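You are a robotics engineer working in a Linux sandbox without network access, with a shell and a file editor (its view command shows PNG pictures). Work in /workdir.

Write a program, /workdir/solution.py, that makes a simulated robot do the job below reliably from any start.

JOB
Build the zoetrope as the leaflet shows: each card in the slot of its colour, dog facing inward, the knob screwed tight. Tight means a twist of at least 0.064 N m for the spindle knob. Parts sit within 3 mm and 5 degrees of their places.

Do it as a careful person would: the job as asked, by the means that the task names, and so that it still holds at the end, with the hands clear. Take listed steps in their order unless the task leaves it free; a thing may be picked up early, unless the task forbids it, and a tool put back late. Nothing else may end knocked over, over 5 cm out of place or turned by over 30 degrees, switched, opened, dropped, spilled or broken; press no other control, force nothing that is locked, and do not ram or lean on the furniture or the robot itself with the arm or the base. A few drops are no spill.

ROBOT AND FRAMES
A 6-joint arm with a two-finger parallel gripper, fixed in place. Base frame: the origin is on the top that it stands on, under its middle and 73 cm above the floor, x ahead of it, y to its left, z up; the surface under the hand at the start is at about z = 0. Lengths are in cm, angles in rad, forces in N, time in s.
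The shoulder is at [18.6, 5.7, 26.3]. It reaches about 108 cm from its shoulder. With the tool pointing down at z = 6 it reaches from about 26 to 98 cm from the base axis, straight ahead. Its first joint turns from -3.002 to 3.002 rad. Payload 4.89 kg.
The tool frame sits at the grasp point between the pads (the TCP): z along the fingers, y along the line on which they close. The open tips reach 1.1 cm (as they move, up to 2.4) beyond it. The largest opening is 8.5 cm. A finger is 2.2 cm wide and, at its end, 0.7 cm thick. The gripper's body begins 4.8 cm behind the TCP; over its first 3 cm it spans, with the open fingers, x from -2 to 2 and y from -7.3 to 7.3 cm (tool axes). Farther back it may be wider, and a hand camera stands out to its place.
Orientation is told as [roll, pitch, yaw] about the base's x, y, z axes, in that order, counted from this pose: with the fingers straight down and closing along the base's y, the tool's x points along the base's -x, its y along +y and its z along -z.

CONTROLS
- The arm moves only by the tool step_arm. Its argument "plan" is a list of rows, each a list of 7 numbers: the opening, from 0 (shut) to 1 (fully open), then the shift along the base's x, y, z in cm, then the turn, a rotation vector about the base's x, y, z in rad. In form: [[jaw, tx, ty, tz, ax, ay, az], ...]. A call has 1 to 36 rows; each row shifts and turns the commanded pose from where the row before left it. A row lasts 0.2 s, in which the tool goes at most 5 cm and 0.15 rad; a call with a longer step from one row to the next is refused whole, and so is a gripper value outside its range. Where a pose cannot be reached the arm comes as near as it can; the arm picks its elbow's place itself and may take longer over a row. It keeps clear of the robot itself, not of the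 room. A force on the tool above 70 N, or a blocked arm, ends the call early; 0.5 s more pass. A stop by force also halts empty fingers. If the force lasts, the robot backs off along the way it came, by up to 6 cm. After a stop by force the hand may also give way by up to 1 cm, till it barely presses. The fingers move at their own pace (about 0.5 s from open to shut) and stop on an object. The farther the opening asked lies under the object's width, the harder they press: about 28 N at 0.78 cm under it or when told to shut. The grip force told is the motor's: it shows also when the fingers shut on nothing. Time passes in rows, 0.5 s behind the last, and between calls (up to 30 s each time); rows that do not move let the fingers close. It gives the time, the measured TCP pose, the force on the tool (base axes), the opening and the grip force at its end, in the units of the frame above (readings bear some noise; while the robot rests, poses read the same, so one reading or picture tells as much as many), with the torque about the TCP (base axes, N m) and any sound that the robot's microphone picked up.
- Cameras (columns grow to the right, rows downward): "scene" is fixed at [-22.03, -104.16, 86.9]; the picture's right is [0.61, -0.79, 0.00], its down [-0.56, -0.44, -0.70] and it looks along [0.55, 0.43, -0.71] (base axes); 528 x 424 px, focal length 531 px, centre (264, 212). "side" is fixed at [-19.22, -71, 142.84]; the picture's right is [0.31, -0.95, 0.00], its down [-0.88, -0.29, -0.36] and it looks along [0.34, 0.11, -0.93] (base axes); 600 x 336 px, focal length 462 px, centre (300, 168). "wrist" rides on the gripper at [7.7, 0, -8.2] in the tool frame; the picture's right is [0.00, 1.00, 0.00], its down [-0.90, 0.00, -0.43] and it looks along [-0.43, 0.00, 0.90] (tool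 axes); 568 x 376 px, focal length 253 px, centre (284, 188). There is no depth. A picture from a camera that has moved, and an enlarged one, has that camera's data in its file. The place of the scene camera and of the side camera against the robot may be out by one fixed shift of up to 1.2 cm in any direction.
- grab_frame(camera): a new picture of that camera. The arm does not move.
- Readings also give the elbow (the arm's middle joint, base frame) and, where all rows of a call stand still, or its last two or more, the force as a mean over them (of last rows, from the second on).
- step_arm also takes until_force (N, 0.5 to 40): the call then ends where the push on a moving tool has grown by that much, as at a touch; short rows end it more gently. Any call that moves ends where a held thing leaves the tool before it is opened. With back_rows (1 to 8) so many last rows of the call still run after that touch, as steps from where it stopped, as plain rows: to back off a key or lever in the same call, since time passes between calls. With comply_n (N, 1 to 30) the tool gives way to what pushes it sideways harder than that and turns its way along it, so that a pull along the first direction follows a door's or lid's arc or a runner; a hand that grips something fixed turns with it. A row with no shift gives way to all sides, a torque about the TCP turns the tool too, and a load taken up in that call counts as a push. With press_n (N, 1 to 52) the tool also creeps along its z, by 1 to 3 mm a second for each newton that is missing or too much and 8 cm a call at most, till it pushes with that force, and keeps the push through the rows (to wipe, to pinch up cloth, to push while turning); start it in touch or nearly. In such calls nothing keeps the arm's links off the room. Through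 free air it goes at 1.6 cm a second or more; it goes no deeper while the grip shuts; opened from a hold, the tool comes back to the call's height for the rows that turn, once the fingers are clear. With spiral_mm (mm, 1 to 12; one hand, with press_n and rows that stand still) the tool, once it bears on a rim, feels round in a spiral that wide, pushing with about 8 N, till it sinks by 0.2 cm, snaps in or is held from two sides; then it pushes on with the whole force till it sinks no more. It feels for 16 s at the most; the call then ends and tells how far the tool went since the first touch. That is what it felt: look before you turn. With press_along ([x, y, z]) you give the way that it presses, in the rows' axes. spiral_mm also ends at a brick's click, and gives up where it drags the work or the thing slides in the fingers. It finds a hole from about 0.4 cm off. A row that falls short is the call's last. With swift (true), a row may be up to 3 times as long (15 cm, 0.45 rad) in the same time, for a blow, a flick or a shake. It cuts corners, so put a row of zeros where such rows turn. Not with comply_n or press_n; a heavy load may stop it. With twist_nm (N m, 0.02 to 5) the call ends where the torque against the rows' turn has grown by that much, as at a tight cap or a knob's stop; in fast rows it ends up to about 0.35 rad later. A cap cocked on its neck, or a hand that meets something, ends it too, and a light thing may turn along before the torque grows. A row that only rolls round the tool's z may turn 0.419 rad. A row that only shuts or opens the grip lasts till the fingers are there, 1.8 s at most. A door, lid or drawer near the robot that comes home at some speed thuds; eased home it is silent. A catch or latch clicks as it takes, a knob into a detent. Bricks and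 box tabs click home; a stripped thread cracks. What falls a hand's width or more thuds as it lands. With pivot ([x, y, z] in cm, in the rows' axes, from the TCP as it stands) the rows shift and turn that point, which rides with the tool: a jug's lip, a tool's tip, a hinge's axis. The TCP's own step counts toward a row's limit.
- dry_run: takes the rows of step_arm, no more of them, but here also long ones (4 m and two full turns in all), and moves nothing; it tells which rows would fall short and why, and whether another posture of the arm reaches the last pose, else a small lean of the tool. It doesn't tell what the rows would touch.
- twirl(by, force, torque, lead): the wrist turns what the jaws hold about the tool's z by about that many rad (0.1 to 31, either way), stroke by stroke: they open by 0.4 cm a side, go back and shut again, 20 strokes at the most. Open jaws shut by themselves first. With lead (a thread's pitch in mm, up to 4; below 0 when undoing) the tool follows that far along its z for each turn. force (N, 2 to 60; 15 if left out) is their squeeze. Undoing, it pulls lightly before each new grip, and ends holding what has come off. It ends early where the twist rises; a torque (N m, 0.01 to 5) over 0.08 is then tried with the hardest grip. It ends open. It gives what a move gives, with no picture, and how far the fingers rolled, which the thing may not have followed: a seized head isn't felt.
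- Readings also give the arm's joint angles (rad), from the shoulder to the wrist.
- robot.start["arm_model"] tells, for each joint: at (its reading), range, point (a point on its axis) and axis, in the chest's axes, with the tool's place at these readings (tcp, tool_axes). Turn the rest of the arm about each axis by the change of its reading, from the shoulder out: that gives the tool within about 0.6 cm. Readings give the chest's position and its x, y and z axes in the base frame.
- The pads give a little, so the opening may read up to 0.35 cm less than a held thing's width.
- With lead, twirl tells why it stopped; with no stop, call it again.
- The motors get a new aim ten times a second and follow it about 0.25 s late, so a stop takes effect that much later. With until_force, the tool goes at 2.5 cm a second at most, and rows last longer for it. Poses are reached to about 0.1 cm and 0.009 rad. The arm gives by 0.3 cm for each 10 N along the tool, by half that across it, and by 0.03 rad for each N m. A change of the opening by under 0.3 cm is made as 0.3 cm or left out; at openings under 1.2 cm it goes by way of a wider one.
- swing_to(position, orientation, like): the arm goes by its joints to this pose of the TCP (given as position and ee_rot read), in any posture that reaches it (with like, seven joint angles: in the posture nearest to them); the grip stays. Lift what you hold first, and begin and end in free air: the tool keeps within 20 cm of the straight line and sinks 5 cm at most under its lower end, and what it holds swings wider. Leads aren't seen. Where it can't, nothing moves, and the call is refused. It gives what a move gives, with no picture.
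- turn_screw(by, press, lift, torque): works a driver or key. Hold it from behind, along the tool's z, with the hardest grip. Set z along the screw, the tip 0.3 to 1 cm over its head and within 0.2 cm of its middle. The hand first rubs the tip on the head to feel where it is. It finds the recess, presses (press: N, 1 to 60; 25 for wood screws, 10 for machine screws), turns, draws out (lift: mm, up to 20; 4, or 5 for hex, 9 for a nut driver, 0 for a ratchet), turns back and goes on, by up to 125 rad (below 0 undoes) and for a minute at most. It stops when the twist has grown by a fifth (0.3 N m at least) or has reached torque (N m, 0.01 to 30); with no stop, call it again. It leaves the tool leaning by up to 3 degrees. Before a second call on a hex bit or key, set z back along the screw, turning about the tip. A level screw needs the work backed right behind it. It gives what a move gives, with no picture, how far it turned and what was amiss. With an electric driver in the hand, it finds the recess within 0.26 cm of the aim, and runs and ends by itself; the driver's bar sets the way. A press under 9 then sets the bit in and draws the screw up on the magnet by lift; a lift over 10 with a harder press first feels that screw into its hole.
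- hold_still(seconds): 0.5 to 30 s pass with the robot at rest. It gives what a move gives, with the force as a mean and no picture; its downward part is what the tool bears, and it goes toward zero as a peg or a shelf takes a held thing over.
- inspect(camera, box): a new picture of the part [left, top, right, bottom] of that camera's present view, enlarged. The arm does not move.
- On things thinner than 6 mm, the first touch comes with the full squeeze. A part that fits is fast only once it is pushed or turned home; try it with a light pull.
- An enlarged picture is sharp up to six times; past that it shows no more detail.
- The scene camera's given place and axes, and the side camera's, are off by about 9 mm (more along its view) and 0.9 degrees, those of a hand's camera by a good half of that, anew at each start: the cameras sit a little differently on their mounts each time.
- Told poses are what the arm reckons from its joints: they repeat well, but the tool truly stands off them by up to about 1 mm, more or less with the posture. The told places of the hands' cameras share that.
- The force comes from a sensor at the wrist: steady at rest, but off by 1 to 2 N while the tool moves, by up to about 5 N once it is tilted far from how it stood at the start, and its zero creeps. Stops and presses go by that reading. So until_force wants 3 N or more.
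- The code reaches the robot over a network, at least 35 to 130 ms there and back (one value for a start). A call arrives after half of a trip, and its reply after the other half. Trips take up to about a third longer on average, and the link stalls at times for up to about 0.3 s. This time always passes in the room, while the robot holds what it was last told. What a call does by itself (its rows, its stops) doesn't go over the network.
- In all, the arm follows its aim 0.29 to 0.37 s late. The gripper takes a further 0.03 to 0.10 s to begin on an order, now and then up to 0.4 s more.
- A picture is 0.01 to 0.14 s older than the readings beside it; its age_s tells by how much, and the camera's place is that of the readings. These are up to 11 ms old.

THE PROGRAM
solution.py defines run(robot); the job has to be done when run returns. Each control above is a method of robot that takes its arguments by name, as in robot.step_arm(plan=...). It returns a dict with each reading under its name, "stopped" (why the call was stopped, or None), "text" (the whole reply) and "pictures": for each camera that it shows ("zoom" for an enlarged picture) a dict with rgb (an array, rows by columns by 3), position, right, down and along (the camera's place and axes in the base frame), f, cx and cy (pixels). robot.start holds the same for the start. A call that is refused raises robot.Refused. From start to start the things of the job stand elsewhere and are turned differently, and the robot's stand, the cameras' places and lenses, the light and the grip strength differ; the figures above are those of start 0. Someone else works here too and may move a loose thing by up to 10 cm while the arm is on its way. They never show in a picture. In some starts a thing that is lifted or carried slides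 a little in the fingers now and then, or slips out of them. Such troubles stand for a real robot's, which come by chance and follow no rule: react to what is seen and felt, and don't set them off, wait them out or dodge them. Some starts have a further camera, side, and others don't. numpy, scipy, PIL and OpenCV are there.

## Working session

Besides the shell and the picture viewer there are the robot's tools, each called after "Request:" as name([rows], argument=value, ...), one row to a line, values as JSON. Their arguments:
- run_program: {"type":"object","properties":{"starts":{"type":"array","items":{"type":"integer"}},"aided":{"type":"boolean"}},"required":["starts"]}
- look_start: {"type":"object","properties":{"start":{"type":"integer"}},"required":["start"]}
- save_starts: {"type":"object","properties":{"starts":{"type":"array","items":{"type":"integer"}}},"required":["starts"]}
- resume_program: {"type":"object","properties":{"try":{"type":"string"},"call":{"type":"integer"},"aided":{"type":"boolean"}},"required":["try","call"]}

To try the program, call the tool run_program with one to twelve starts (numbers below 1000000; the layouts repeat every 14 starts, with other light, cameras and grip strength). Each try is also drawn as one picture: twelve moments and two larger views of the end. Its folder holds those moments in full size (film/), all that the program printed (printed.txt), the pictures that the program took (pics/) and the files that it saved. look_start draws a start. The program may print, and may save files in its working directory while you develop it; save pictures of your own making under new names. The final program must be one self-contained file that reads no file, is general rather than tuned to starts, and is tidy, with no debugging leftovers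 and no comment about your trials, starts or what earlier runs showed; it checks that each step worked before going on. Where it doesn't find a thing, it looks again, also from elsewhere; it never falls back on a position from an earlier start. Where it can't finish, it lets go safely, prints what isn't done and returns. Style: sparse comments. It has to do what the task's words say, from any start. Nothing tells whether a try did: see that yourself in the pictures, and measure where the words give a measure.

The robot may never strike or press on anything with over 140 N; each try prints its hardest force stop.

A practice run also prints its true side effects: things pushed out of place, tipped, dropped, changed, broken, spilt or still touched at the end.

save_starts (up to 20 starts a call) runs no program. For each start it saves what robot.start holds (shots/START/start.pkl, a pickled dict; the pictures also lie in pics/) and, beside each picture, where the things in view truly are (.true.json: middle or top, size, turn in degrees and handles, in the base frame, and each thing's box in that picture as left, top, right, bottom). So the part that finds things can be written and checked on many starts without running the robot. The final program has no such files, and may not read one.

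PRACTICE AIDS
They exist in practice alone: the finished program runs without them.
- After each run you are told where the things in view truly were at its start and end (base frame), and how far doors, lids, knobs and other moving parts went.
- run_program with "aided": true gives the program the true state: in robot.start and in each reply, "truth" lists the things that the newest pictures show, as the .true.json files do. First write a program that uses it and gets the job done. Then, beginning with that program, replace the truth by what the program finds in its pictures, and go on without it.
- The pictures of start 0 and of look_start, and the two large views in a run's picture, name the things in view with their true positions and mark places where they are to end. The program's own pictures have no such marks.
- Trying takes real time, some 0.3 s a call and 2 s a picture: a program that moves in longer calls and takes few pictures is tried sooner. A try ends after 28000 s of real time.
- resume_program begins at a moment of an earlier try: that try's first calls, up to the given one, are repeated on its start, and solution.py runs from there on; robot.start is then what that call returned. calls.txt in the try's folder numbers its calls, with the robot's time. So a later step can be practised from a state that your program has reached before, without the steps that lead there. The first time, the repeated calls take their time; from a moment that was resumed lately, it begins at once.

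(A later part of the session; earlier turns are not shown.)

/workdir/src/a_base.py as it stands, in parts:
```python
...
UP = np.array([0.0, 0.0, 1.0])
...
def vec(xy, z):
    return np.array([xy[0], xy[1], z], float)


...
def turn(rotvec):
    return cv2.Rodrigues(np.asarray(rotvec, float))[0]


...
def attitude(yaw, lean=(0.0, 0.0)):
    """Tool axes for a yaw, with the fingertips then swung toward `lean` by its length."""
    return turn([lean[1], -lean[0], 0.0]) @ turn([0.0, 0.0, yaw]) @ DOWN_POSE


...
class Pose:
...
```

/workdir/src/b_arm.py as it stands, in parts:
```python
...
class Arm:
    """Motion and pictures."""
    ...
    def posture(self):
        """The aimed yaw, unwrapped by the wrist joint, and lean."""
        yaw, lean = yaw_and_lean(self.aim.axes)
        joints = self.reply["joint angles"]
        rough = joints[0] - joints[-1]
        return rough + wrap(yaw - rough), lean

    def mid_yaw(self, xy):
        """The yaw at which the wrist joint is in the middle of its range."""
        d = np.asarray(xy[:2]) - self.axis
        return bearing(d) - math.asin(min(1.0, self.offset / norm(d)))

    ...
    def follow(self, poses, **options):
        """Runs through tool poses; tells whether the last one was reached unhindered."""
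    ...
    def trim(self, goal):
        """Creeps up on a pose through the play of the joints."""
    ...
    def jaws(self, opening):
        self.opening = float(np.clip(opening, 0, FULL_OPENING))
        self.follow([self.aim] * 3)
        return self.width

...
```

```bash
cd /workdir && cat src/x_phys.py; cat mont.py logload.py
```

```text
import pickle
LOG=[]
def keep(tag,v,**k):
    LOG.append((tag,dict(rgb=v.rgb,f=v.f,cx=v.centre[0]+.5,cy=v.centre[1]+.5,position=v.eye.at,right=v.eye.axes[:,0],down=v.eye.axes[:,1],along=v.eye.axes[:,2]),(v.tool.at,v.tool.axes),k))
def run(robot):
    try: main(robot)
    finally: pickle.dump(LOG,open('log.pkl','wb'))
def main(robot):
    np.set_printoptions(precision=2,suppress=True)
    a=Arm(robot)
    T={}
    for t in robot.start['truth']: T.setdefault(t['name'],[]).append(t)
    def st(tag): print('  ',tag,a.tool.at,'w',a.width,'F',a.force,a.reply['torque'],(a.reply['stopped'] or '')[:70],[ (k,v) for k,v in a.reply.items() if 'sound' in k or 'heard' in k])
    def P(xy,z,yaw,lean=(0,0)): return Pose(vec(xy,z),attitude(yaw,lean))
    def over(xy,z,yaw,lean=(0,0),high=16):
        a.rise(high); a.go(P(xy,max(z,high),yaw,lean)); a.go(P(xy,z,yaw,lean))
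    def truth(name,near=None):
        g=robot.grab_frame(camera='wrist'); L=[t for t in g['truth'] if t['name']==name and (near is None or norm(np.array(t['centre'][:2])-near[:2])<1.5)]
        print('   truth',[ (t['centre'],t['yaw'],t['tilt'],t['foot_top_z']) for t in L]); return L
    foot=standing(T['zoetrope foot'][0]['centre'])
    m=a.mid_yaw(foot.at); views=[]
    for dy,z in ((0,26),(1.4,12),(2.8,26),(2.8,12),(0,12),(-1.4,26),(-2.8,12),(-1.4,12)):
        a.go(P(foot.at[:2]+heading(m+dy)*2,z,m+dy)); views.append(a.look(foot.world(drum(8,0,1))))
    x=np.zeros(9); m0=a.mount
    def fp(x):
        p=foot.nudged([*x[6:8],0,0,0,0]); return Pose(p.at,p.axes@np.diag([1+x[8],1+x[8],1]))
    for reach in (1.2,.6,.3,.15,.1):
        p=fp(x); marks=[trace(v,p,foot_shape(v.eye.at-p.at),reach) for v in views]
        def mis(x):
            for v in views: v.eye=v.tool*m0.nudged(x[:6])
            return np.concatenate([edge_misfit(v,fp(x),k) for v,k in zip(views,marks)])
        x=solve(mis,x,[.5]*3+[.01]*3+[2,2,.005],max(reach/3,.02)); r=mis(x)
    a.mount=m0.nudged(x[:6]); foot=standing(fp(x).at); print('cal',x*10,np.median(abs(r)),foot.at)
    def pick(name,i,part):
        p=standing(T[name][i]['centre'],part.rest); yaw=a.mid_yaw(p.at); r,h=part.radius,part.tall
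        a.opening=2*r+2.4
        over(p.at,part.rest+h+6,yaw)
        v=a.look(p.world(drum(r+.6,0,h))); keep(name,v)
        p,q=fit([v],part.shape,p,[1,1,0,0,0,0],[.4,.2,.1]); print(name,p.at,q)
        z=part.rest+part.tips+tip_reach(2*r)
        a.trim(P(p.at,z+h+1,yaw)); a.sink(z); a.jaws(0); st('shut')
        held=a.tool.inverse()*p; held=Pose([held.at[0],0,held.at[2]],DOWN_POSE)
        a.rise(z+2,.5); a.rise(16); st('lifted')
        return held
    def inhand(name,held,part):
        p=a.tool*held
        v=a.look(p.world(drum(part.radius+.5,-.3,part.tall))); keep(name+' held',v,held=(held.at,held.axes),w=a.width)
        if part is WASHER: hyp=[p.nudged([x,0,0,0,0,0]) for x in np.arange(-10,11)*.06]; sp=[.2,.1,.003,0,.001,0]
        else: hyp=[p.nudged([x,0,z,0,b,0]) for b in np.arange(-4,5)*.06 for x in np.arange(-10,11)*.06 for z in np.arange(-10,11)*.06]; sp=[.2,.1,.2,0,.1,0]
        p2,q=fit([v],part.held_shape,likeliest(v,part.held_shape,hyp),sp,[.12,.08,.05]); print('   inhand',p.local(p2.at),np.degrees(rotvec(p.axes.T@p2.axes)),q)
        return a.tool.inverse()*p2
    table=None
    def centre():
        nonlocal foot,table
        if table is None:
            v=a.look(foot.world(drum(7.5,0,1))); keep('foot',v)
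            foot,q=fit([v],foot_shape,foot,[1,1,0,0,0,0],[.4,.2,.1]); print('   foot',foot.at,q)
        else:
            v=a.look(table.world(drum(6.5,0,1))); keep('mounted',v)
            table=likeliest(v,sector_shape,[table.nudged([0,0,0,0,0,b]) for b in np.arange(-30,31)*.012])
            table,q=fit([v],sector_shape,table,[1,1,.1,0,0,.1],[.2,.1,.06]); print('   table',table.at,np.degrees(table.yaw),q); foot=standing(table.at)
    def enter(goal,seat,release=True):
        a.trim(goal(SPINDLE_TOP+.4)); print('   err',a.tool.at-goal(SPINDLE_TOP+.4).at)
        ok=a.sink(goal(SPINDLE_TOP-.8).at[2],.1,8 if release else 5); st('enter')
        if ok and release: ok=a.sink(goal(seat+.5).at[2],.4,10); st('slide')
        if ok: a.sink(goal(seat-.3).at[2],.08,6); st('seat')
    def thread(name,held,seat,part,release=True):
        yaw=a.mid_yaw(foot.at)
        def goal(z): return standing(foot.at,z,yaw)*held.inverse()
        a.go(goal(13)); a.go(goal(SPINDLE_TOP+1.5))
        centre(); held=inhand(name,held,part)
        enter(goal,seat,release)
        print('   bottom',(a.tool*held).at)
        if release:
            a.jaws(a.width+1.2); a.rise(16); truth(name)
    thread('bearing collar',pick('bearing collar',0,COLLAR),2.0,COLLAR)
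    thread('nylon washer',pick('nylon washer',0,WASHER),3.8,WASHER)
    t=T['slotted turntable'][0]; p=standing(t['centre'],0,math.radians(t['yaw']+90)); out=a.outward(p.at)
    yaw=a.mid_yaw(p.at)-2.85; lean=-heading(yaw)*.3
    a.opening=5.5
    over(p.at[:2]-out*6,13,yaw,lean)
    v=a.look(p.world(drum(8.5,0,2))); keep('table',v)
    p,q=fit([v],turntable_shape,p,[1,1,0,0,0,0],[.4,.2,.1])
    p,q=fit([v],sector_shape,p,[1,1,0,0,0,.1],[.2,.1]); print('table',p.at,q,p.yaw)
    ax=attitude(yaw,lean); g=Pose(p.world([0,0,1.0+1.1*math.sin(.3)])-ax[:,2]*tip_reach(2.8),ax)
    a.trim(Pose(g.at+UP*3,ax)); print(a.reply['joint angles']); a.sink(g.at[2]); st('down'); a.jaws(0); st('shut')
    held=a.tool.inverse()*p
    a.rise(g.at[2]+2,.5); st('lift'); a.go(Pose(vec(a.tool.at[:2]-out*2,17),ax),2); st('up')
    ty=p.yaw+a.mid_yaw(foot.at)-a.mid_yaw(p.at)+.3
    def goal(z): return standing(foot.at,z,ty)*held.inverse()
    a.go(goal(13),2.5); a.go(goal(SPINDLE_TOP+1))
    q0=a.tool*held; v=a.look(q0.world(drum(6.5,0,2))); keep('table held',v,held=(held.at,held.axes),w=a.width)
    q1,q=fit([v],sector_shape,q0,[.3,.3,.3,.1,.1,.1],[.3,.15,.08]); print('   inhand',q1.at-q0.at,np.degrees(rotvec(q1.axes@q0.axes.T)),q)
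    held=a.tool.inverse()*q1
    enter(goal,4.1)
    table=a.tool*held; print('   bottom',table.at); table=standing(table.at,4.1,table.yaw)
    a.jaws(4.5); a.rise(16); truth('slotted turntable')
    thread('nylon washer',pick('nylon washer',1,WASHER),6.9,WASHER)
    thread('spindle knob',pick('spindle knob',0,KNOB),7.2,KNOB,False)
    print('AT KNOB')
    for i in range(3):
        r=a.note(robot.twirl(by=31,lead=1.25,torque=0.1)); print(r['text']); truth('spindle knob')
        if r['stopped']: break
    a.opening=5; a.rise(20)
    centre(); truth('slotted turntable')
import sys,cv2,numpy as np
def mont(files,cols,out,scale=1):
    L=[cv2.imread(f) if isinstance(f,str) else f for f in files]
    h=max(i.shape[0] for i in L);w=max(i.shape[1] for i in L)
    L=[cv2.copyMakeBorder(i,0,h-i.shape[0],0,w-i.shape[1],cv2.BORDER_CONSTANT) for i in L]
    while len(L)%cols:L.append(L[0]*0)
    M=np.vstack([np.hstack(L[i:i+cols]) for i in range(0,len(L),cols)])
    if scale!=1:M=cv2.resize(M,None,fx=scale,fy=scale,interpolation=cv2.INTER_AREA if scale<1 else cv2.INTER_CUBIC)
    cv2.imwrite(out,M)
if __name__=='__main__':
    mont(sys.argv[4:],int(sys.argv[1]),sys.argv[3],float(sys.argv[2]))
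import pickle,sys
for f in ('a_base','b_arm','c_fit','d_parts'): exec(open(f'/workdir/src/{f}.py').read())
from mont import mont
np.set_printoptions(precision=3,suppress=True,linewidth=150)
def load(path):
    out=[]
    for tag,p,t,k in pickle.load(open(path,'rb')):
        v=View(p); v.tool=Pose(*t) if t else None; v.tag=tag; v.k=k; out.append(v)
    return out
def draw(v,pose,outline,im=None,col=(255,255,0),gain=1.5):
    im=np.clip(v.rgb[...,::-1]*gain,0,255).astype(np.uint8).copy() if im is None else im
    for o in outline:
        for p in v.project(pose.world(o[0])): cv2.circle(im,tuple((np.clip(p,-999,9999)*16).round().astype(int).tolist()),14,col,-1,cv2.LINE_AA,4)
    return im
```

```bash
cd /workdir && cat runs/007_start4/printed.txt | tail -40; tail -30 runs/007_start4/calls.txt; ls runs/007_start4 runs/007_start4/pics | head -60; cat shots/4/pics/000_scene.true.json | head -80
```

```text
joint angles: [-0.543, 0.394, 0.0, 2.065, 2.45, 1.56, 2.623]
elbow: [20.3, -7.81, 65.52]
chest position: [0.01, -0.0, 26.31]
chest axes: [[1.0, 0.0, 0.0], [0.0, 1.0, 0.0], [0.0, 0.0, 1.0]]
fingers rolled: 18.326
strokes: 7
   truth [([56.5, -14.5, 8.9], 116.0, 0, [7.7, 10.1])]
time_s: 326.7
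position: [56.5, -14.57, 10.56]
ee_rot: [-0.007, 0.002, 3.107]
wrist_force: [-0.5, -0.3, 0.7]
mean force: [-0.28, -0.4, 0.72]
torque: [0.04, -0.05, 0.0]
width: 4.43
finger_force: 0.0
joint angles: [-0.543, 0.398, 0.0, 2.073, 2.47, 1.562, 2.634]
elbow: [20.4, -7.9, 65.5]
chest position: [0.01, -0.0, 26.31]
chest axes: [[1.0, 0.0, 0.0], [0.0, 1.0, 0.0], [0.0, 0.0, 1.0]]
fingers rolled: 15.708
strokes: 6
   truth [([56.5, -14.5, 8.6], -64.0, 0, [7.4, 9.8])]
time_s: 360.9
position: [56.36, -14.46, 10.49]
ee_rot: [0.014, 0.001, -0.593]
wrist_force: [-0.1, -0.6, -0.5]
mean force: [0.03, -0.61, -0.58]
torque: [0.09, 0.01, 0.01]
width: 4.43
finger_force: 0.0
joint angles: [-0.545, 0.396, 0.0, 2.079, 2.475, 1.557, 0.049]
elbow: [20.4, -7.9, 65.5]
chest position: [0.01, -0.0, 26.31]
chest axes: [[1.0, 0.0, 0.0], [0.0, 1.0, 0.0], [0.0, 0.0, 1.0]]
fingers rolled: 3.543
strokes: 4
stopped: the twist at the wrist rose to the torque asked for
   truth [([56.4, -14.4, 8.5], 86.0, 0, [7.3, 9.7])]
   table [ 56.63 -14.5    4.12] 30.890840142027173 0.3194444444444444
   truth [([56.4, -14.4, 5.5], -62.0, 0, [4.1, 6.9])]
121 175.5 s grab_frame
122 177.8 s step_arm
123 179.2 s step_arm
124 179.3 s inspect
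125 180.4 s step_arm
126 181.5 s step_arm
127 182.6 s step_arm
128 183.7 s step_arm
129 184.9 s step_arm
130 186.0 s step_arm
131 188.1 s step_arm
132 189.8 s step_arm
133 191.5 s step_arm
134 193.0 s step_arm
135 195.3 s step_arm
136 196.4 s step_arm
137 196.5 s inspect
138 196.7 s inspect
139 198.0 s step_arm
140 199.1 s step_arm
141 201.2 s step_arm
142 265.0 s twirl
143 265.1 s grab_frame
144 326.7 s twirl
145 326.8 s grab_frame
146 360.9 s twirl
147 361.1 s grab_frame
148 362.6 s step_arm
149 362.7 s inspect
150 362.8 s grab_frame
runs/007_start4:
calls.txt
film
film.png
log.pkl
pics
printed.txt
solution.py

runs/007_start4/pics:
000_scene.json
000_scene.png
000_side.json
000_side.png
000_wrist.json
000_wrist.png
002_zoom.json
002_zoom.png
005_zoom.json
005_zoom.png
007_zoom.json
007_zoom.png
010_zoom.json
010_zoom.png
013_zoom.json
013_zoom.png
015_zoom.json
015_zoom.png
018_zoom.json
018_zoom.png
020_zoom.json
020_zoom.png
025_zoom.json
025_zoom.png
041_zoom.json
041_zoom.png
042_zoom.json
042_zoom.png
053_wrist.json
053_wrist.png
057_zoom.json
057_zoom.png
069_zoom.json
069_zoom.png
070_zoom.json
070_zoom.png
085_wrist.json
085_wrist.png
089_zoom.json
089_zoom.png
105_zoom.json
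105_zoom.png
119_wrist.json
119_wrist.png
123_zoom.json
123_zoom.png
138_zoom.json
138_zoom.png
139_zoom.json
139_zoom.png
{"time_s": 0.0, "things": [{"name": "zoetrope foot", "centre": [56.7, -14.7, 4.1], "size": [12.8, 12.8, 8.2], "yaw": -78.0, "tilt": 0, "foot_top_z": [0.0, 8.2], "box": [201, 185, 248, 224]}, {"name": "picture card", "centre": [40.8, -1.5, 5.5], "size": [5.0, 0.3, 7.8], "yaw": -21.0, "tilt": 0, "foot_top_z": [1.6, 9.4], "box": [239, 227, 254, 259]}, {"name": "picture card", "centre": [71.3, -23.8, 5.5], "size": [5.0, 0.3, 7.8], "yaw": -29.0, "tilt": 0, "foot_top_z": [1.6, 9.4], "box": [195, 147, 205, 174]}, {"name": "picture card", "centre": [35.0, 6.0, 5.5], "size": [5.0, 0.3, 7.8], "yaw": -21.0, "tilt": 0, "foot_top_z": [1.6, 9.4], "box": [242, 257, 258, 292]}, {"name": "picture card", "centre": [80.7, -23.3, 5.5], "size": [5.0, 0.3, 7.8], "yaw": -29.0, "tilt": 0, "foot_top_z": [1.6, 9.4], "box": [170, 139, 180, 165]}, {"name": "picture card", "centre": [33.3, 1.3, 5.5], "size": [5.0, 0.3, 7.8], "yaw": -21.0, "tilt": 0, "foot_top_z": [1.6, 9.4], "box": [261, 246, 276, 280]}, {"name": "picture card", "centre": [73.7, -19.4, 5.5], "size": [5.0, 0.3, 7.8], "yaw": -29.0, "tilt": 0, "foot_top_z": [1.6, 9.4], "box": [179, 151, 190, 178]}, {"name": "picture card", "centre": [78.3, -27.7, 5.5], "size": [5.0, 0.3, 7.8], "yaw": -29.0, "tilt": 0, "foot_top_z": [1.6, 9.4], "box": [185, 135, 195, 160]}, {"name": "picture card", "centre": [42.5, 3.2, 5.5], "size": [5.0, 0.3, 7.8], "yaw": -21.0, "tilt": 0, "foot_top_z": [1.6, 9.4], "box": [221, 237, 236, 270]}, {"name": "slotted turntable", "centre": [89.4, -44.3, 1.4], "size": [15.8, 15.8, 2.8], "yaw": -74.0, "tilt": 0, "foot_top_z": [0.0, 2.8], "box": [174, 117, 219, 144]}, {"name": "rim ring", "centre": [23.7,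 15.5, 0.7], "size": [16.2, 16.2, 1.3], "yaw": 52.0, "tilt": 0, "foot_top_z": [0.0, 1.3], "box": [232, 311, 315, 390]}, {"name": "bearing collar", "centre": [71.9, -11.2, 0.9], "size": [2.4, 2.4, 1.8], "yaw": -49.0, "tilt": 0, "foot_top_z": [0.0, 1.8], "box": [169, 191, 178, 201]}, {"name": "nylon washer", "centre": [56.8, -37.2, 2.3], "size": [2.6, 2.6, 0.3], "yaw": 135.0, "tilt": 0, "foot_top_z": [2.1, 2.4], "box": [262, 160, 270, 166]}, {"name": "nylon washer", "centre": [60.8, -41.1, 2.3], "size": [2.6, 2.6, 0.3], "yaw": 135.0, "tilt": 0, "foot_top_z": [2.1, 2.4], "box": [257, 151, 265, 156]}, {"name": "spindle knob", "centre": [50.0, 10.5, 1.2], "size": [3.0, 3.0, 2.4], "yaw": 114.0, "tilt": 0, "foot_top_z": [0.0, 2.4], "box": [177, 268, 191, 283]}, {"name": "peg block", "centre": [58.8, -39.2, 1.3], "size": [10.0, 4.0, 2.5], "yaw": -45.0, "tilt": 0, "foot_top_z": [0.0, 2.5], "box": [254, 152, 274, 173]}]}
```

View /workdir/runs/007_start4/film.png

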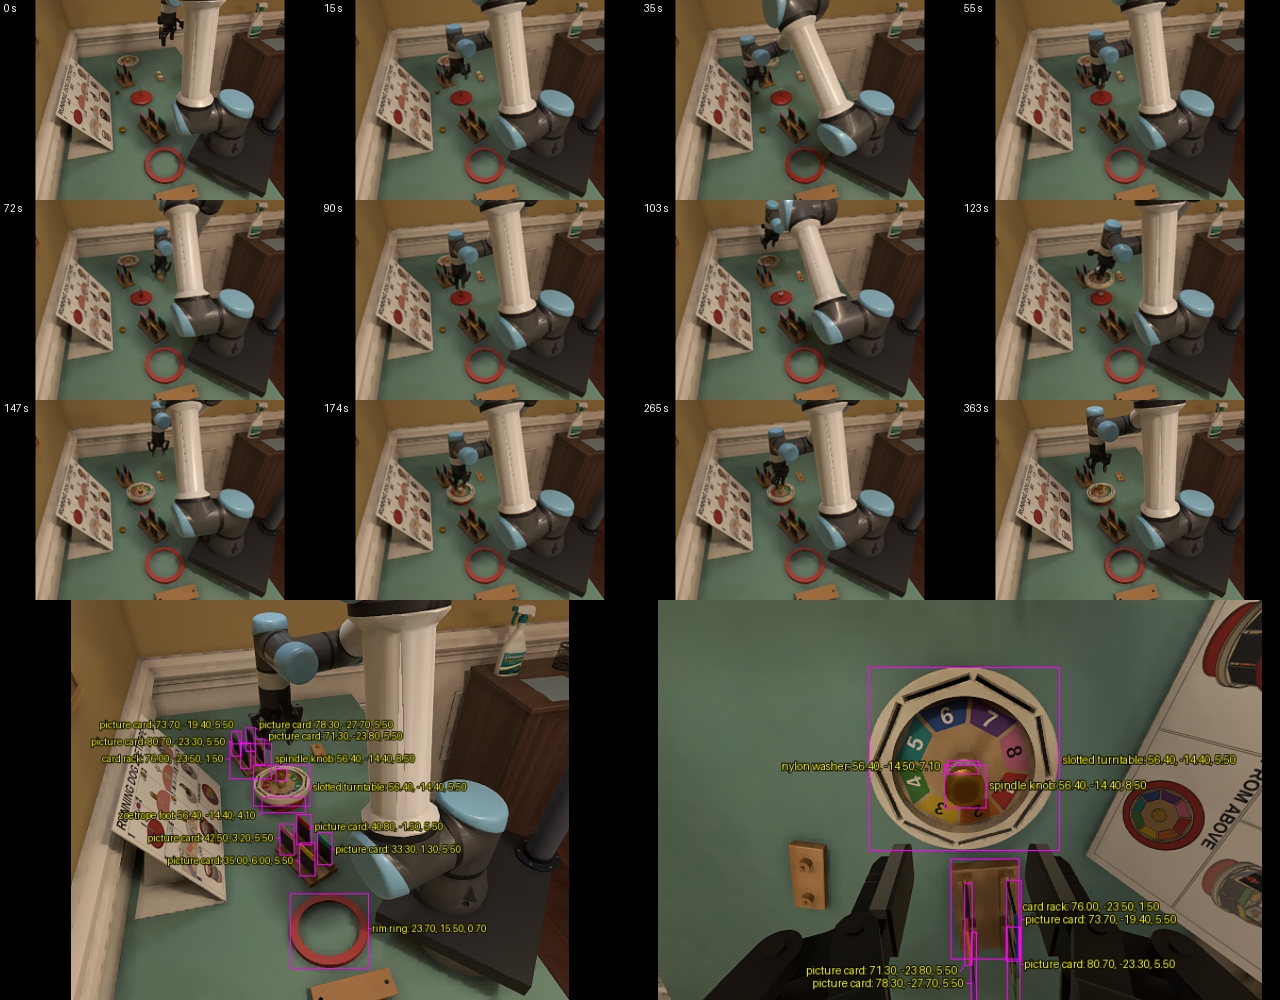

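```bash
cd /workdir && cat > src/x_tight.py <<'EOF'

def run(robot):
    np.set_printoptions(precision=3,suppress=True)
    print(robot.start.keys())
    def tr(tag,r):
        g=robot.grab_frame(camera='scene')['truth']+robot.grab_frame(camera='wrist')['truth']
        d={t['name']:t for t in g}
        print(tag,r['position'],r['ee_rot'],'F',r.get('mean force',r['wrist_force']),'T',r['torque'],r['width'],r['stopped'],[(n[:8],d[n]['centre'],d[n]['yaw']) for n in ('spindle knob','zoetrope foot','slotted turntable') if n in d])
    r=robot.hold_still(seconds=1); tr('rest',r); print(r['text']); print(r.keys())
    r=robot.step_arm(plan=[[0,0,0,0,0,0,0]]*4); tr('shut',r)
    for i in range(10):
        r=robot.step_arm(plan=[[0,0,0,0,0,0,-0.04]]+[[0,0,0,0,0,0,0]]*3); tr('turn',r)
    r=robot.step_arm(plan=[[0,0,0,0,0,0,0]]*10,press_n=20); tr('press',r)
    for i in range(10):
        r=robot.step_arm(plan=[[0,0,0,0,0,0,-0.04]]+[[0,0,0,0,0,0,0]]*3); tr('turn',r)
    r=robot.step_arm(plan=[[0.6,0,0,0,0,0,0]]*4); tr('open',r)
EOF
cat src/a_base.py src/x_tight.py > solution.py
```

```text
(no output)
```

Request:
resume_program(try="007_start4", call=146, aided=true)

```text
start 4: the program ran to its end; ended at 405 s after 72 calls; force stops 0; side effects: none; picture: runs/008_start4/film.png
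truly, at the start (base frame, cm): zoetrope foot middle [56.7, -14.7, 4.1], turned -78.0 degrees; picture card middle [40.8, -1.5, 5.5], turned -21.0 degrees; picture card middle [71.3, -23.8, 5.5], turned -29.0 degrees; picture card middle [35.0, 6.0, 5.5], turned -21.0 degrees; picture card middle [80.7, -23.3, 5.5], turned -29.0 degrees; picture card middle [33.3, 1.3, 5.5], turned -21.0 degrees; picture card middle [73.7, -19.4, 5.5], turned -29.0 degrees; picture card middle [78.3, -27.7, 5.5], turned -29.0 degrees; picture card middle [42.5, 3.2, 5.5], turned -21.0 degrees; slotted turntable middle [89.4, -44.3, 1.4], turned -74.0 degrees; rim ring middle [23.7, 15.5, 0.7], turned 52.0 degrees; bearing collar middle [71.9, -11.2, 0.9], turned -49.0 degrees; nylon washer middle [56.8, -37.2, 2.3], turned 135.0 degrees; nylon washer middle [60.8, -41.1, 2.3], turned 135.0 degrees; spindle knob middle [50.0, 10.5, 1.2], turned 114.0 degrees; peg block middle [58.8, -39.2, 1.3], turned -45.0 degrees
truly, at the end (base frame, cm): zoetrope foot middle [56.4, -14.4, 4.1], turned -101.0 degrees; picture card middle [40.8, -1.5, 5.5], turned -21.0 degrees; picture card middle [71.3, -23.8, 5.5], turned -29.0 degrees; picture card middle [35.0, 6.0, 5.5], turned -21.0 degrees; picture card middle [80.7, -23.3, 5.5], turned -29.0 degrees; picture card middle [33.3, 1.3, 5.5], turned -21.0 degrees; picture card middle [73.7, -19.4, 5.5], turned -29.0 degrees; picture card middle [78.3, -27.7, 5.5], turned -29.0 degrees; picture card middle [42.5, 3.2, 5.5], turned -21.0 degrees; slotted turntable middle [56.4, -14.4, 5.5], turned -74.0 degrees; rim ring middle [23.7, 15.5, 0.7], turned 52.0 degrees; bearing collar middle [56.4, -14.5, 2.9], turned -75.0 degrees; nylon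 washer middle [56.4, -14.4, 4.0], turned 133.0 degrees; nylon washer middle [56.4, -14.4, 7.1], turned 142.0 degrees; spindle knob middle [56.4, -14.4, 8.5], turned 64.0 degrees; card rack middle [76.0, -23.5, 1.5], turned -29.0 degrees
 10.15] [0.011, -0.002, -1.03] F [-4.52, 1.53, 15.42] T [0.03, 0.02, 0.12] 2.94 None [('spindle ', [56.4, -14.4, 8.5], 64.0), ('zoetrope', [56.4, -14.4, 4.1], -101.0), ('slotted ', [56.4, -14.4, 5.5], -74.0)]
turn [56.39, -14.54, 10.07] [0.009, 0.0, -1.063] F [-3.22, -1.12, 12.96] T [0.05, -0.04, 0.17] 2.94 None [('spindle ', [56.4, -14.4, 8.5], 64.0), ('zoetrope', [56.4, -14.4, 4.1], -101.0), ('slotted ', [56.4, -14.4, 5.5], -74.0)]
turn [56.43, -14.53, 10.01] [0.01, -0.003, -1.105] F [-2.63, -1.07, 11.65] T [-0.04, -0.02, 0.16] 2.94 None [('spindle ', [56.4, -14.4, 8.5], 64.0), ('zoetrope', [56.4, -14.4, 4.1], -101.0), ('slotted ', [56.4, -14.4, 5.5], -74.0)]
turn [56.44, -14.54, 9.96] [0.009, 0.002, -1.145] F [-2.62, -1.28, 9.77] T [0.07, -0.01, 0.15] 2.94 None [('spindle ', [56.4, -14.4, 8.5], 64.0), ('zoetrope', [56.4, -14.4, 4.1], -101.0), ('slotted ', [56.4, -14.4, 5.5], -74.0)]
turn [56.43, -14.54, 9.95] [0.01, -0.002, -1.185] F [-1.62, -1.56, 9.58] T [0.02, 0.03, 0.16] 2.94 None [('spindle ', [56.4, -14.4, 8.5], 64.0), ('zoetrope', [56.4, -14.4, 4.1], -101.0), ('slotted ', [56.4, -14.4, 5.5], -74.0)]
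turn [56.43, -14.55, 9.93] [0.011, -0.005, -1.225] F [-1.82, -2.0, 9.87] T [0.0, -0.02, 0.23] 2.94 None [('spindle ', [56.4, -14.4, 8.5], 64.0), ('zoetrope', [56.4, -14.4, 4.1], -101.0), ('slotted ', [56.4, -14.4, 5.5], -74.0)]
turn [56.42, -14.55, 9.9] [0.016, 0.0, -1.262] F [-0.95, -1.33, 8.31] T [-0.01, -0.03, 0.22] 2.94 None [('spindle ', [56.4, -14.4, 8.5], 64.0), ('zoetrope', [56.4, -14.4, 4.1], -101.0), ('slotted ', [56.4, -14.4, 5.5], -74.0)]
turn [56.42, -14.53, 9.87] [0.015, -0.003, -1.299] F [-0.97, -1.6, 7.77] T [-0.05, -0.13, 0.33] 2.94 None [('spindle ', [56.4, -14.4, 8.5], 64.0), ('zoetrope', [56.4, -14.4, 4.1], -101.0), ('slotted ', [56.4, -14.4, 5.5], -74.0)]
turn [56.41, -14.51, 9.85] [0.016, -0.002, -1.344] F [-0.36, -1.13, 7.63] T [-0.05, -0.01, 0.27] 2.94 None [('spindle ', [56.4, -14.4, 8.5], 64.0), ('zoetrope', [56.4, -14.4, 4.1], -101.0), ('slotted ', [56.4, -14.4, 5.5], -74.0)]
turn [56.41, -14.49, 9.82] [0.017, -0.003, -1.38] F [-1.05, -1.65, 7.76] T [0.03, -0.09, 0.24] 2.94 None [('spindle ', [56.4, -14.4, 8.5], 64.0), ('zoetrope', [56.4, -14.4, 4.1], -101.0), ('slotted ', [56.4, -14.4, 5.5], -74.0)]
open [56.4, -14.48, 9.82] [0.019, -0.003, -1.38] F [-0.72, -0.49, 0.49] T [0.06, -0.12, 0.02] 5.12 None [('spindle ', [56.4, -14.4, 8.5], 64.0), ('zoetrope', [56.4, -14.4, 4.1], -101.0), ('slotted ', [56.4, -14.4, 5.5], -74.0)]
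```

```bash
cd /workdir && cat runs/008_start4/printed.txt | cut -c1-260
```

```text
dict_keys(['stopped', 'text', 'time_s', 'position', 'ee_rot', 'wrist_force', 'mean force', 'torque', 'width', 'finger_force', 'joint angles', 'elbow', 'chest position', 'chest axes', 'fingers rolled', 'strokes', 'truth', 'pictures', 'arm_model'])
rest [56.39, -14.48, 10.49] [0.014, 0.002, -0.594] F [0.07, -0.67, -0.54] T [0.08, 0.03, 0.0] 4.43 None [('spindle ', [56.4, -14.4, 8.5], 86.0), ('zoetrope', [56.4, -14.4, 4.1], -89.0), ('slotted ', [56.4, -14.4, 5.5], -62.0)]
time_s: 362.6
position: [56.39, -14.48, 10.49]
ee_rot: [0.014, 0.002, -0.594]
wrist_force: [0.2, -0.7, -0.6]
mean force: [0.07, -0.67, -0.54]
torque: [0.08, 0.03, 0.0]
width: 4.43
finger_force: 0.0
joint angles: [-0.545, 0.396, 0.0, 2.079, 2.475, 1.557, 0.049]
elbow: [20.4, -7.9, 65.49]
chest position: [0.01, -0.0, 26.31]
chest axes: [[1.0, 0.0, 0.0], [0.0, 1.0, 0.0], [0.0, 0.0, 1.0]]
dict_keys(['stopped', 'text', 'time_s', 'position', 'ee_rot', 'wrist_force', 'mean force', 'torque', 'width', 'finger_force', 'joint angles', 'elbow', 'chest position', 'chest axes', 'truth', 'pictures'])
shut [56.39, -14.48, 10.51] [0.014, 0.002, -0.594] F [-0.48, -0.46, 0.12] T [0.1, -0.01, -0.02] 2.94 None [('spindle ', [56.4, -14.4, 8.5], 86.0), ('zoetrope', [56.4, -14.4, 4.1], -89.0), ('slotted ', [56.4, -14.4, 5.5], -62.0)]
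turn [56.39, -14.48, 10.51] [0.014, 0.002, -0.627] F [-0.7, -0.09, 0.22] T [0.02, -0.09, 0.09] 2.94 None [('spindle ', [56.4, -14.4, 8.5], 84.0), ('zoetrope', [56.4, -14.4, 4.1], -89.0), ('slotted ', [56.4, -14.4, 5.5], -62.0)]
turn [56.39, -14.47, 10.51] [0.014, 0.002, -0.67] F [-0.84, 0.01, 0.2] T [-0.03, -0.11, 0.09] 2.94 None [('spindle ', [56.4, -14.4, 8.5], 81.0), ('zoetrope', [56.4, -14.4, 4.1], -89.0), ('slotted ', [56.4, -14.4, 5.5], -62.0)]
turn [56.39, -14.47, 10.5] [0.014, 0.002, -0.705] F [-0.54, -0.45, -0.09] T [0.06, -0.05, 0.11] 2.94 None [('spindle ', [56.4, -14.4, 8.5], 79.0), ('zoetrope', [56.4, -14.4, 4.1], -89.0), ('slotted ', [56.4, -14.4, 5.5], -62.0)]
turn [56.39, -14.47, 10.5] [0.014, 0.002, -0.747] F [-0.33, -0.52, -0.1] T [0.06, -0.02, 0.13] 2.94 None [('spindle ', [56.4, -14.4, 8.5], 77.0), ('zoetrope', [56.4, -14.4, 4.1], -89.0), ('slotted ', [56.4, -14.4, 5.5], -62.0)]
turn [56.39, -14.47, 10.5] [0.014, 0.002, -0.787] F [-0.77, -0.36, 0.4] T [-0.01, -0.14, 0.24] 2.94 None [('spindle ', [56.4, -14.4, 8.5], 75.0), ('zoetrope', [56.4, -14.4, 4.1], -90.0), ('slotted ', [56.4, -14.4, 5.5], -63.0)]
turn [56.38, -14.46, 10.5] [0.012, 0.002, -0.827] F [-1.34, 0.46, -0.2] T [-0.06, -0.15, 0.18] 2.94 None [('spindle ', [56.4, -14.4, 8.5], 72.0), ('zoetrope', [56.4, -14.4, 4.1], -92.0), ('slotted ', [56.4, -14.4, 5.5], -65.0)]
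turn [56.38, -14.46, 10.5] [0.012, 0.002, -0.866] F [-0.62, -0.92, -0.13] T [0.09, -0.07, 0.21] 2.94 None [('spindle ', [56.4, -14.4, 8.5], 70.0), ('zoetrope', [56.4, -14.4, 4.1], -94.0), ('slotted ', [56.4, -14.4, 5.5], -67.0)]
turn [56.38, -14.46, 10.5] [0.012, 0.002, -0.906] F [-1.09, -0.01, 0.05] T [0.0, -0.11, 0.21] 2.94 None [('spindle ', [56.4, -14.4, 8.5], 68.0), ('zoetrope', [56.4, -14.4, 4.1], -97.0), ('slotted ', [56.4, -14.4, 5.5], -69.0)]
turn [56.37, -14.46, 10.5] [0.012, 0.002, -0.946] F [-0.81, -0.01, 0.13] T [-0.03, -0.04, 0.24] 2.94 None [('spindle ', [56.4, -14.4, 8.5], 66.0), ('zoetrope', [56.4, -14.4, 4.1], -99.0), ('slotted ', [56.4, -14.4, 5.5], -72.0)]
turn [56.37, -14.45, 10.5] [0.011, 0.002, -0.985] F [-1.26, -0.05, -0.43] T [0.01, -0.12, 0.18] 2.94 None [('spindle ', [56.4, -14.4, 8.5], 64.0), ('zoetrope', [56.4, -14.4, 4.1], -101.0), ('slotted ', [56.4, -14.4, 5.5], -74.0)]
press [56.4, -14.49, 10.26] [0.01, 0.002, -0.988] F [-5.36, 1.66, 18.02] T [0.14, 0.09, 0.06] 2.94 None [('spindle ', [56.4, -14.4, 8.5], 64.0), ('zoetrope', [56.4, -14.4, 4.1], -101.0), ('slotted ', [56.4, -14.4, 5.5], -74.0)]
turn [56.43, -14.51, 10.15] [0.011, -0.002, -1.03] F [-4.52, 1.53, 15.42] T [0.03, 0.02, 0.12] 2.94 None [('spindle ', [56.4, -14.4, 8.5], 64.0), ('zoetrope', [56.4, -14.4, 4.1], -101.0), ('slotted ', [56.4, -14.4, 5.5], -74.0)]
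turn [56.39, -14.54, 10.07] [0.009, 0.0, -1.063] F [-3.22, -1.12, 12.96] T [0.05, -0.04, 0.17] 2.94 None [('spindle ', [56.4, -14.4, 8.5], 64.0), ('zoetrope', [56.4, -14.4, 4.1], -101.0), ('slotted ', [56.4, -14.4, 5.5], -74.0)]
turn [56.43, -14.53, 10.01] [0.01, -0.003, -1.105] F [-2.63, -1.07, 11.65] T [-0.04, -0.02, 0.16] 2.94 None [('spindle ', [56.4, -14.4, 8.5], 64.0), ('zoetrope', [56.4, -14.4, 4.1], -101.0), ('slotted ', [56.4, -14.4, 5.5], -74.0)]
turn [56.44, -14.54, 9.96] [0.009, 0.002, -1.145] F [-2.62, -1.28, 9.77] T [0.07, -0.01, 0.15] 2.94 None [('spindle ', [56.4, -14.4, 8.5], 64.0), ('zoetrope', [56.4, -14.4, 4.1], -101.0), ('slotted ', [56.4, -14.4, 5.5], -74.0)]
turn [56.43, -14.54, 9.95] [0.01, -0.002, -1.185] F [-1.62, -1.56, 9.58] T [0.02, 0.03, 0.16] 2.94 None [('spindle ', [56.4, -14.4, 8.5], 64.0), ('zoetrope', [56.4, -14.4, 4.1], -101.0), ('slotted ', [56.4, -14.4, 5.5], -74.0)]
turn [56.43, -14.55, 9.93] [0.011, -0.005, -1.225] F [-1.82, -2.0, 9.87] T [0.0, -0.02, 0.23] 2.94 None [('spindle ', [56.4, -14.4, 8.5], 64.0), ('zoetrope', [56.4, -14.4, 4.1], -101.0), ('slotted ', [56.4, -14.4, 5.5], -74.0)]
turn [56.42, -14.55, 9.9] [0.016, 0.0, -1.262] F [-0.95, -1.33, 8.31] T [-0.01, -0.03, 0.22] 2.94 None [('spindle ', [56.4, -14.4, 8.5], 64.0), ('zoetrope', [56.4, -14.4, 4.1], -101.0), ('slotted ', [56.4, -14.4, 5.5], -74.0)]
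turn [56.42, -14.53, 9.87] [0.015, -0.003, -1.299] F [-0.97, -1.6, 7.77] T [-0.05, -0.13, 0.33] 2.94 None [('spindle ', [56.4, -14.4, 8.5], 64.0), ('zoetrope', [56.4, -14.4, 4.1], -101.0), ('slotted ', [56.4, -14.4, 5.5], -74.0)]
turn [56.41, -14.51, 9.85] [0.016, -0.002, -1.344] F [-0.36, -1.13, 7.63] T [-0.05, -0.01, 0.27] 2.94 None [('spindle ', [56.4, -14.4, 8.5], 64.0), ('zoetrope', [56.4, -14.4, 4.1], -101.0), ('slotted ', [56.4, -14.4, 5.5], -74.0)]
turn [56.41, -14.49, 9.82] [0.017, -0.003, -1.38] F [-1.05, -1.65, 7.76] T [0.03, -0.09, 0.24] 2.94 None [('spindle ', [56.4, -14.4, 8.5], 64.0), ('zoetrope', [56.4, -14.4, 4.1], -101.0), ('slotted ', [56.4, -14.4, 5.5], -74.0)]
open [56.4, -14.48, 9.82] [0.019, -0.003, -1.38] F [-0.72, -0.49, 0.49] T [0.06, -0.12, 0.02] 5.12 None [('spindle ', [56.4, -14.4, 8.5], 64.0), ('zoetrope', [56.4, -14.4, 4.1], -101.0), ('slotted ', [56.4, -14.4, 5.5], -74.0)]
```

```bash
cd /workdir && cat > src/x_tight.py <<'EOF'

def run(robot):
    np.set_printoptions(precision=3,suppress=True)
    def tr(tag,r):
        g=robot.grab_frame(camera='scene')['truth']+robot.grab_frame(camera='wrist')['truth']
        d={t['name']:t for t in g}
        T=np.mean([robot.hold_still(seconds=.5)['torque'] for _ in range(4)],0)
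        print(tag,r['position'],r['ee_rot'],'F',r.get('mean force',r['wrist_force']),'T',r['torque'],T,r['width'],r['stopped'],r.get('fingers rolled'),[(n[:8],d[n]['centre'],d[n]['yaw']) for n in ('spindle knob','zoetrope foot') if n in d])
    r=robot.hold_still(seconds=1); tr('rest',r)
    r=robot.twirl(by=31,lead=1.25); tr('twirl',r)
    r=robot.step_arm(plan=[[0,0,0,0,0,0,0]]*4); tr('shut',r)
    for i in range(10):
        r=robot.step_arm(plan=[[0,0,0,0,0,0,-0.04]]+[[0,0,0,0,0,0,0]]*1); tr('turn',r)
    r=robot.step_arm(plan=[[0.6,0,0,0,0,0,0]]*4); tr('open',r)
EOF
cat src/a_base.py src/x_tight.py > solution.py
```

```text
(no output)
```

Request:
resume_program(try="007_start4", call=144, aided=true)

```text
start 4: the program ran to its end; ended at 486 s after 98 calls; force stops 0; side effects: none; picture: runs/009_start4/film.png
truly, at the start (base frame, cm): zoetrope foot middle [56.7, -14.7, 4.1], turned -78.0 degrees; picture card middle [40.8, -1.5, 5.5], turned -21.0 degrees; picture card middle [71.3, -23.8, 5.5], turned -29.0 degrees; picture card middle [35.0, 6.0, 5.5], turned -21.0 degrees; picture card middle [80.7, -23.3, 5.5], turned -29.0 degrees; picture card middle [33.3, 1.3, 5.5], turned -21.0 degrees; picture card middle [73.7, -19.4, 5.5], turned -29.0 degrees; picture card middle [78.3, -27.7, 5.5], turned -29.0 degrees; picture card middle [42.5, 3.2, 5.5], turned -21.0 degrees; slotted turntable middle [89.4, -44.3, 1.4], turned -74.0 degrees; rim ring middle [23.7, 15.5, 0.7], turned 52.0 degrees; bearing collar middle [71.9, -11.2, 0.9], turned -49.0 degrees; nylon washer middle [56.8, -37.2, 2.3], turned 135.0 degrees; nylon washer middle [60.8, -41.1, 2.3], turned 135.0 degrees; spindle knob middle [50.0, 10.5, 1.2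], turned 114.0 degrees; peg block middle [58.8, -39.2, 1.3], turned -45.0 degrees
truly, at the end (base frame, cm): zoetrope foot middle [56.6, -14.5, 4.1], turned -43.0 degrees; picture card middle [40.8, -1.5, 5.5], turned -21.0 degrees; picture card middle [71.3, -23.8, 5.5], turned -29.0 degrees; picture card middle [35.0, 6.0, 5.5], turned -21.0 degrees; picture card middle [80.7, -23.3, 5.5], turned -29.0 degrees; picture card middle [33.3, 1.3, 5.5], turned -21.0 degrees; picture card middle [73.7, -19.4, 5.5], turned -29.0 degrees; picture card middle [78.3, -27.7, 5.5], turned -29.0 degrees; picture card middle [42.5, 3.2, 5.5], turned -21.0 degrees; slotted turntable middle [56.7, -14.5, 5.5], turned -11.0 degrees; rim ring middle [23.7, 15.5, 0.7], turned 52.0 degrees; bearing collar middle [56.7, -14.6, 2.9], turned -18.0 degrees; nylon washer middle [56.6, -14.5, 4.0], turned -157.0 degrees; nylon washer middle [56.7, -14.5, 7.1], turned -155.0 degrees; spindle knob middle [56.6, -14.5, 8.5], turned 121.0 degrees; card rack middle [76.0, -23.5, 1.5], turned -29.0 degrees
, -0.05, 0.0] [-0.04  -0.023  0.013] 2.94 None None [('spindle ', [56.6, -14.5, 8.5], 141.0), ('zoetrope', [56.6, -14.5, 4.1], -24.0)]
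turn [56.67, -14.58, 10.13] [-0.004, -0.01, 1.016] F [-1.1, -0.3, 0.0] T [-0.03, -0.11, 0.21] [-0.022 -0.117  0.125] 2.94 None None [('spindle ', [56.6, -14.6, 8.5], 139.0), ('zoetrope', [56.6, -14.6, 4.1], -26.0)]
turn [56.66, -14.57, 10.13] [-0.004, -0.011, 0.974] F [-1.3, -0.5, 0.7] T [0.09, -0.1, 0.2] [ 0.078 -0.11   0.138] 2.94 None None [('spindle ', [56.6, -14.5, 8.5], 137.0), ('zoetrope', [56.6, -14.5, 4.1], -28.0)]
turn [56.66, -14.57, 10.14] [-0.003, -0.01, 0.934] F [-0.9, -1.1, -0.2] T [0.11, -0.07, 0.21] [ 0.095 -0.073  0.142] 2.94 None None [('spindle ', [56.6, -14.5, 8.5], 135.0), ('zoetrope', [56.6, -14.5, 4.1], -30.0)]
turn [56.66, -14.57, 10.14] [-0.004, -0.01, 0.897] F [-0.7, 0.0, -0.2] T [-0.02, -0.05, 0.22] [ 0.02  -0.085  0.15 ] 2.94 None None [('spindle ', [56.6, -14.5, 8.5], 133.0), ('zoetrope', [56.6, -14.5, 4.1], -31.0)]
turn [56.66, -14.56, 10.14] [-0.003, -0.011, 0.857] F [-1.2, 0.0, 0.6] T [-0.01, -0.1, 0.2] [-0.018 -0.122  0.138] 2.94 None None [('spindle ', [56.6, -14.5, 8.5], 132.0), ('zoetrope', [56.6, -14.5, 4.1], -33.0)]
turn [56.65, -14.56, 10.14] [-0.004, -0.011, 0.813] F [-0.8, -0.9, 0.0] T [0.12, -0.07, 0.23] [ 0.113 -0.06   0.15 ] 2.94 None None [('spindle ', [56.6, -14.5, 8.5], 129.0), ('zoetrope', [56.6, -14.5, 4.1], -35.0)]
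turn [56.65, -14.56, 10.14] [-0.003, -0.011, 0.775] F [-1.2, 0.6, 0.7] T [-0.09, -0.11, 0.24] [-0.085 -0.098  0.118] 2.94 None None [('spindle ', [56.6, -14.5, 8.5], 128.0), ('zoetrope', [56.6, -14.5, 4.1], -37.0)]
turn [56.65, -14.56, 10.14] [-0.004, -0.011, 0.733] F [-1.0, -0.1, 0.1] T [-0.02, -0.09, 0.22] [-0.023 -0.098  0.163] 2.94 None None [('spindle ', [56.6, -14.5, 8.5], 125.0), ('zoetrope', [56.6, -14.5, 4.1], -39.0)]
turn [56.65, -14.55, 10.14] [-0.004, -0.009, 0.696] F [-1.0, -0.1, 0.0] T [-0.01, -0.09, 0.23] [ 0.013 -0.075  0.17 ] 2.94 None None [('spindle ', [56.6, -14.5, 8.5], 124.0), ('zoetrope', [56.6, -14.5, 4.1], -41.0)]
turn [56.65, -14.55, 10.14] [-0.003, -0.009, 0.653] F [-1.3, -0.3, 0.0] T [0.02, -0.12, 0.23] [ 0.053 -0.12   0.14 ] 2.94 None None [('spindle ', [56.6, -14.5, 8.5], 121.0), ('zoetrope', [56.6, -14.5, 4.1], -43.0)]
open [56.65, -14.55, 10.13] [-0.002, -0.009, 0.649] F [-1.06, -0.25, 0.11] T [0.03, -0.12, 0.0] [ 0.033 -0.125  0.003] 5.12 None None [('spindle ', [56.6, -14.5, 8.5], 121.0), ('zoetrope', [56.6, -14.5, 4.1], -43.0)]
```

```bash
cd /workdir && cat runs/009_start4/printed.txt | cut -c1-260
```

```text
rest [56.51, -14.57, 10.57] [-0.007, 0.002, 3.106] F [-0.19, -0.4, 0.73] T [0.04, -0.03, 0.01] [ 0.037 -0.023  0.   ] 4.43 None None [('spindle ', [56.5, -14.5, 8.6], -64.0), ('zoetrope', [56.5, -14.5, 4.1], -78.0)]
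twirl [56.67, -14.54, 10.12] [-0.005, -0.011, 1.051] F [-0.94, 0.11, -0.4] T [-0.01, -0.14, 0.01] [-0.04  -0.117  0.01 ] 4.43 None 9.163 [('spindle ', [56.6, -14.5, 8.5], 141.0), ('zoetrope', [56.6, -14.5, 4.1], -24.0)]
shut [56.61, -14.52, 10.11] [-0.004, -0.011, 1.051] F [-2.58, 1.33, 0.73] T [-0.06, -0.05, 0.0] [-0.04  -0.023  0.013] 2.94 None None [('spindle ', [56.6, -14.5, 8.5], 141.0), ('zoetrope', [56.6, -14.5, 4.1], -24.0)]
turn [56.67, -14.58, 10.13] [-0.004, -0.01, 1.016] F [-1.1, -0.3, 0.0] T [-0.03, -0.11, 0.21] [-0.022 -0.117  0.125] 2.94 None None [('spindle ', [56.6, -14.6, 8.5], 139.0), ('zoetrope', [56.6, -14.6, 4.1], -26.0)]
turn [56.66, -14.57, 10.13] [-0.004, -0.011, 0.974] F [-1.3, -0.5, 0.7] T [0.09, -0.1, 0.2] [ 0.078 -0.11   0.138] 2.94 None None [('spindle ', [56.6, -14.5, 8.5], 137.0), ('zoetrope', [56.6, -14.5, 4.1], -28.0)]
turn [56.66, -14.57, 10.14] [-0.003, -0.01, 0.934] F [-0.9, -1.1, -0.2] T [0.11, -0.07, 0.21] [ 0.095 -0.073  0.142] 2.94 None None [('spindle ', [56.6, -14.5, 8.5], 135.0), ('zoetrope', [56.6, -14.5, 4.1], -30.0)]
turn [56.66, -14.57, 10.14] [-0.004, -0.01, 0.897] F [-0.7, 0.0, -0.2] T [-0.02, -0.05, 0.22] [ 0.02  -0.085  0.15 ] 2.94 None None [('spindle ', [56.6, -14.5, 8.5], 133.0), ('zoetrope', [56.6, -14.5, 4.1], -31.0)]
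turn [56.66, -14.56, 10.14] [-0.003, -0.011, 0.857] F [-1.2, 0.0, 0.6] T [-0.01, -0.1, 0.2] [-0.018 -0.122  0.138] 2.94 None None [('spindle ', [56.6, -14.5, 8.5], 132.0), ('zoetrope', [56.6, -14.5, 4.1], -33.0)]
turn [56.65, -14.56, 10.14] [-0.004, -0.011, 0.813] F [-0.8, -0.9, 0.0] T [0.12, -0.07, 0.23] [ 0.113 -0.06   0.15 ] 2.94 None None [('spindle ', [56.6, -14.5, 8.5], 129.0), ('zoetrope', [56.6, -14.5, 4.1], -35.0)]
turn [56.65, -14.56, 10.14] [-0.003, -0.011, 0.775] F [-1.2, 0.6, 0.7] T [-0.09, -0.11, 0.24] [-0.085 -0.098  0.118] 2.94 None None [('spindle ', [56.6, -14.5, 8.5], 128.0), ('zoetrope', [56.6, -14.5, 4.1], -37.0)]
turn [56.65, -14.56, 10.14] [-0.004, -0.011, 0.733] F [-1.0, -0.1, 0.1] T [-0.02, -0.09, 0.22] [-0.023 -0.098  0.163] 2.94 None None [('spindle ', [56.6, -14.5, 8.5], 125.0), ('zoetrope', [56.6, -14.5, 4.1], -39.0)]
turn [56.65, -14.55, 10.14] [-0.004, -0.009, 0.696] F [-1.0, -0.1, 0.0] T [-0.01, -0.09, 0.23] [ 0.013 -0.075  0.17 ] 2.94 None None [('spindle ', [56.6, -14.5, 8.5], 124.0), ('zoetrope', [56.6, -14.5, 4.1], -41.0)]
turn [56.65, -14.55, 10.14] [-0.003, -0.009, 0.653] F [-1.3, -0.3, 0.0] T [0.02, -0.12, 0.23] [ 0.053 -0.12   0.14 ] 2.94 None None [('spindle ', [56.6, -14.5, 8.5], 121.0), ('zoetrope', [56.6, -14.5, 4.1], -43.0)]
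open [56.65, -14.55, 10.13] [-0.002, -0.009, 0.649] F [-1.06, -0.25, 0.11] T [0.03, -0.12, 0.0] [ 0.033 -0.125  0.003] 5.12 None None [('spindle ', [56.6, -14.5, 8.5], 121.0), ('zoetrope', [56.6, -14.5, 4.1], -43.0)]
```

```bash
cd /workdir && cat > src/x_tight.py <<'EOF'

def run(robot):
    np.set_printoptions(precision=3,suppress=True)
    a=Arm(robot) if 'wrist' in robot.start['pictures'] else None
    if a is None:
        robot.start['pictures'].update(robot.grab_frame(camera='wrist')['pictures']); a=Arm(robot)
    a.opening=0
    def tr(tag):
        r=a.reply
        g=robot.grab_frame(camera='scene')['truth']+robot.grab_frame(camera='wrist')['truth']
        d={t['name']:t for t in g}
        T=np.mean([robot.hold_still(seconds=.5)['torque'] for _ in range(3)],0)
        print(tag,r['time_s'],r['position'],r['ee_rot'],'F',r.get('mean force',r['wrist_force']),'T',r['torque'][2],T[2],r['width'],r['stopped'],[(n[:8],d[n]['centre'],d[n]['yaw']) for n in ('spindle knob','zoetrope foot') if n in d])
    tr('start')
    xy=a.tool.at[:2].copy(); m=a.mid_yaw(xy)
    for stroke in range(12):
        yaw=a.posture()[0]; n=min(36,int((yaw-m+2.85)/.15))
        a.follow([Pose(a.aim.at,turn(-UP*.15*k)@a.aim.axes) for k in range(1,n+1)],press_n=3,twist_nm=.08); tr('stroke')
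        if a.reply['stopped']: break
        z=a.tool.at[2]
        a.jaws(4.2)
        a.trim(Pose(vec(xy,z),attitude(m+2.6))); a.jaws(0); tr('regrip')
    for i in range(5):
        a.follow([Pose(a.aim.at,turn(-UP*.04)@a.aim.axes)]*2); tr('turn')
    a.jaws(4.5); tr('open')
EOF
cat src/a_base.py src/b_arm.py src/x_tight.py > solution.py
```

```text
(no output)
```

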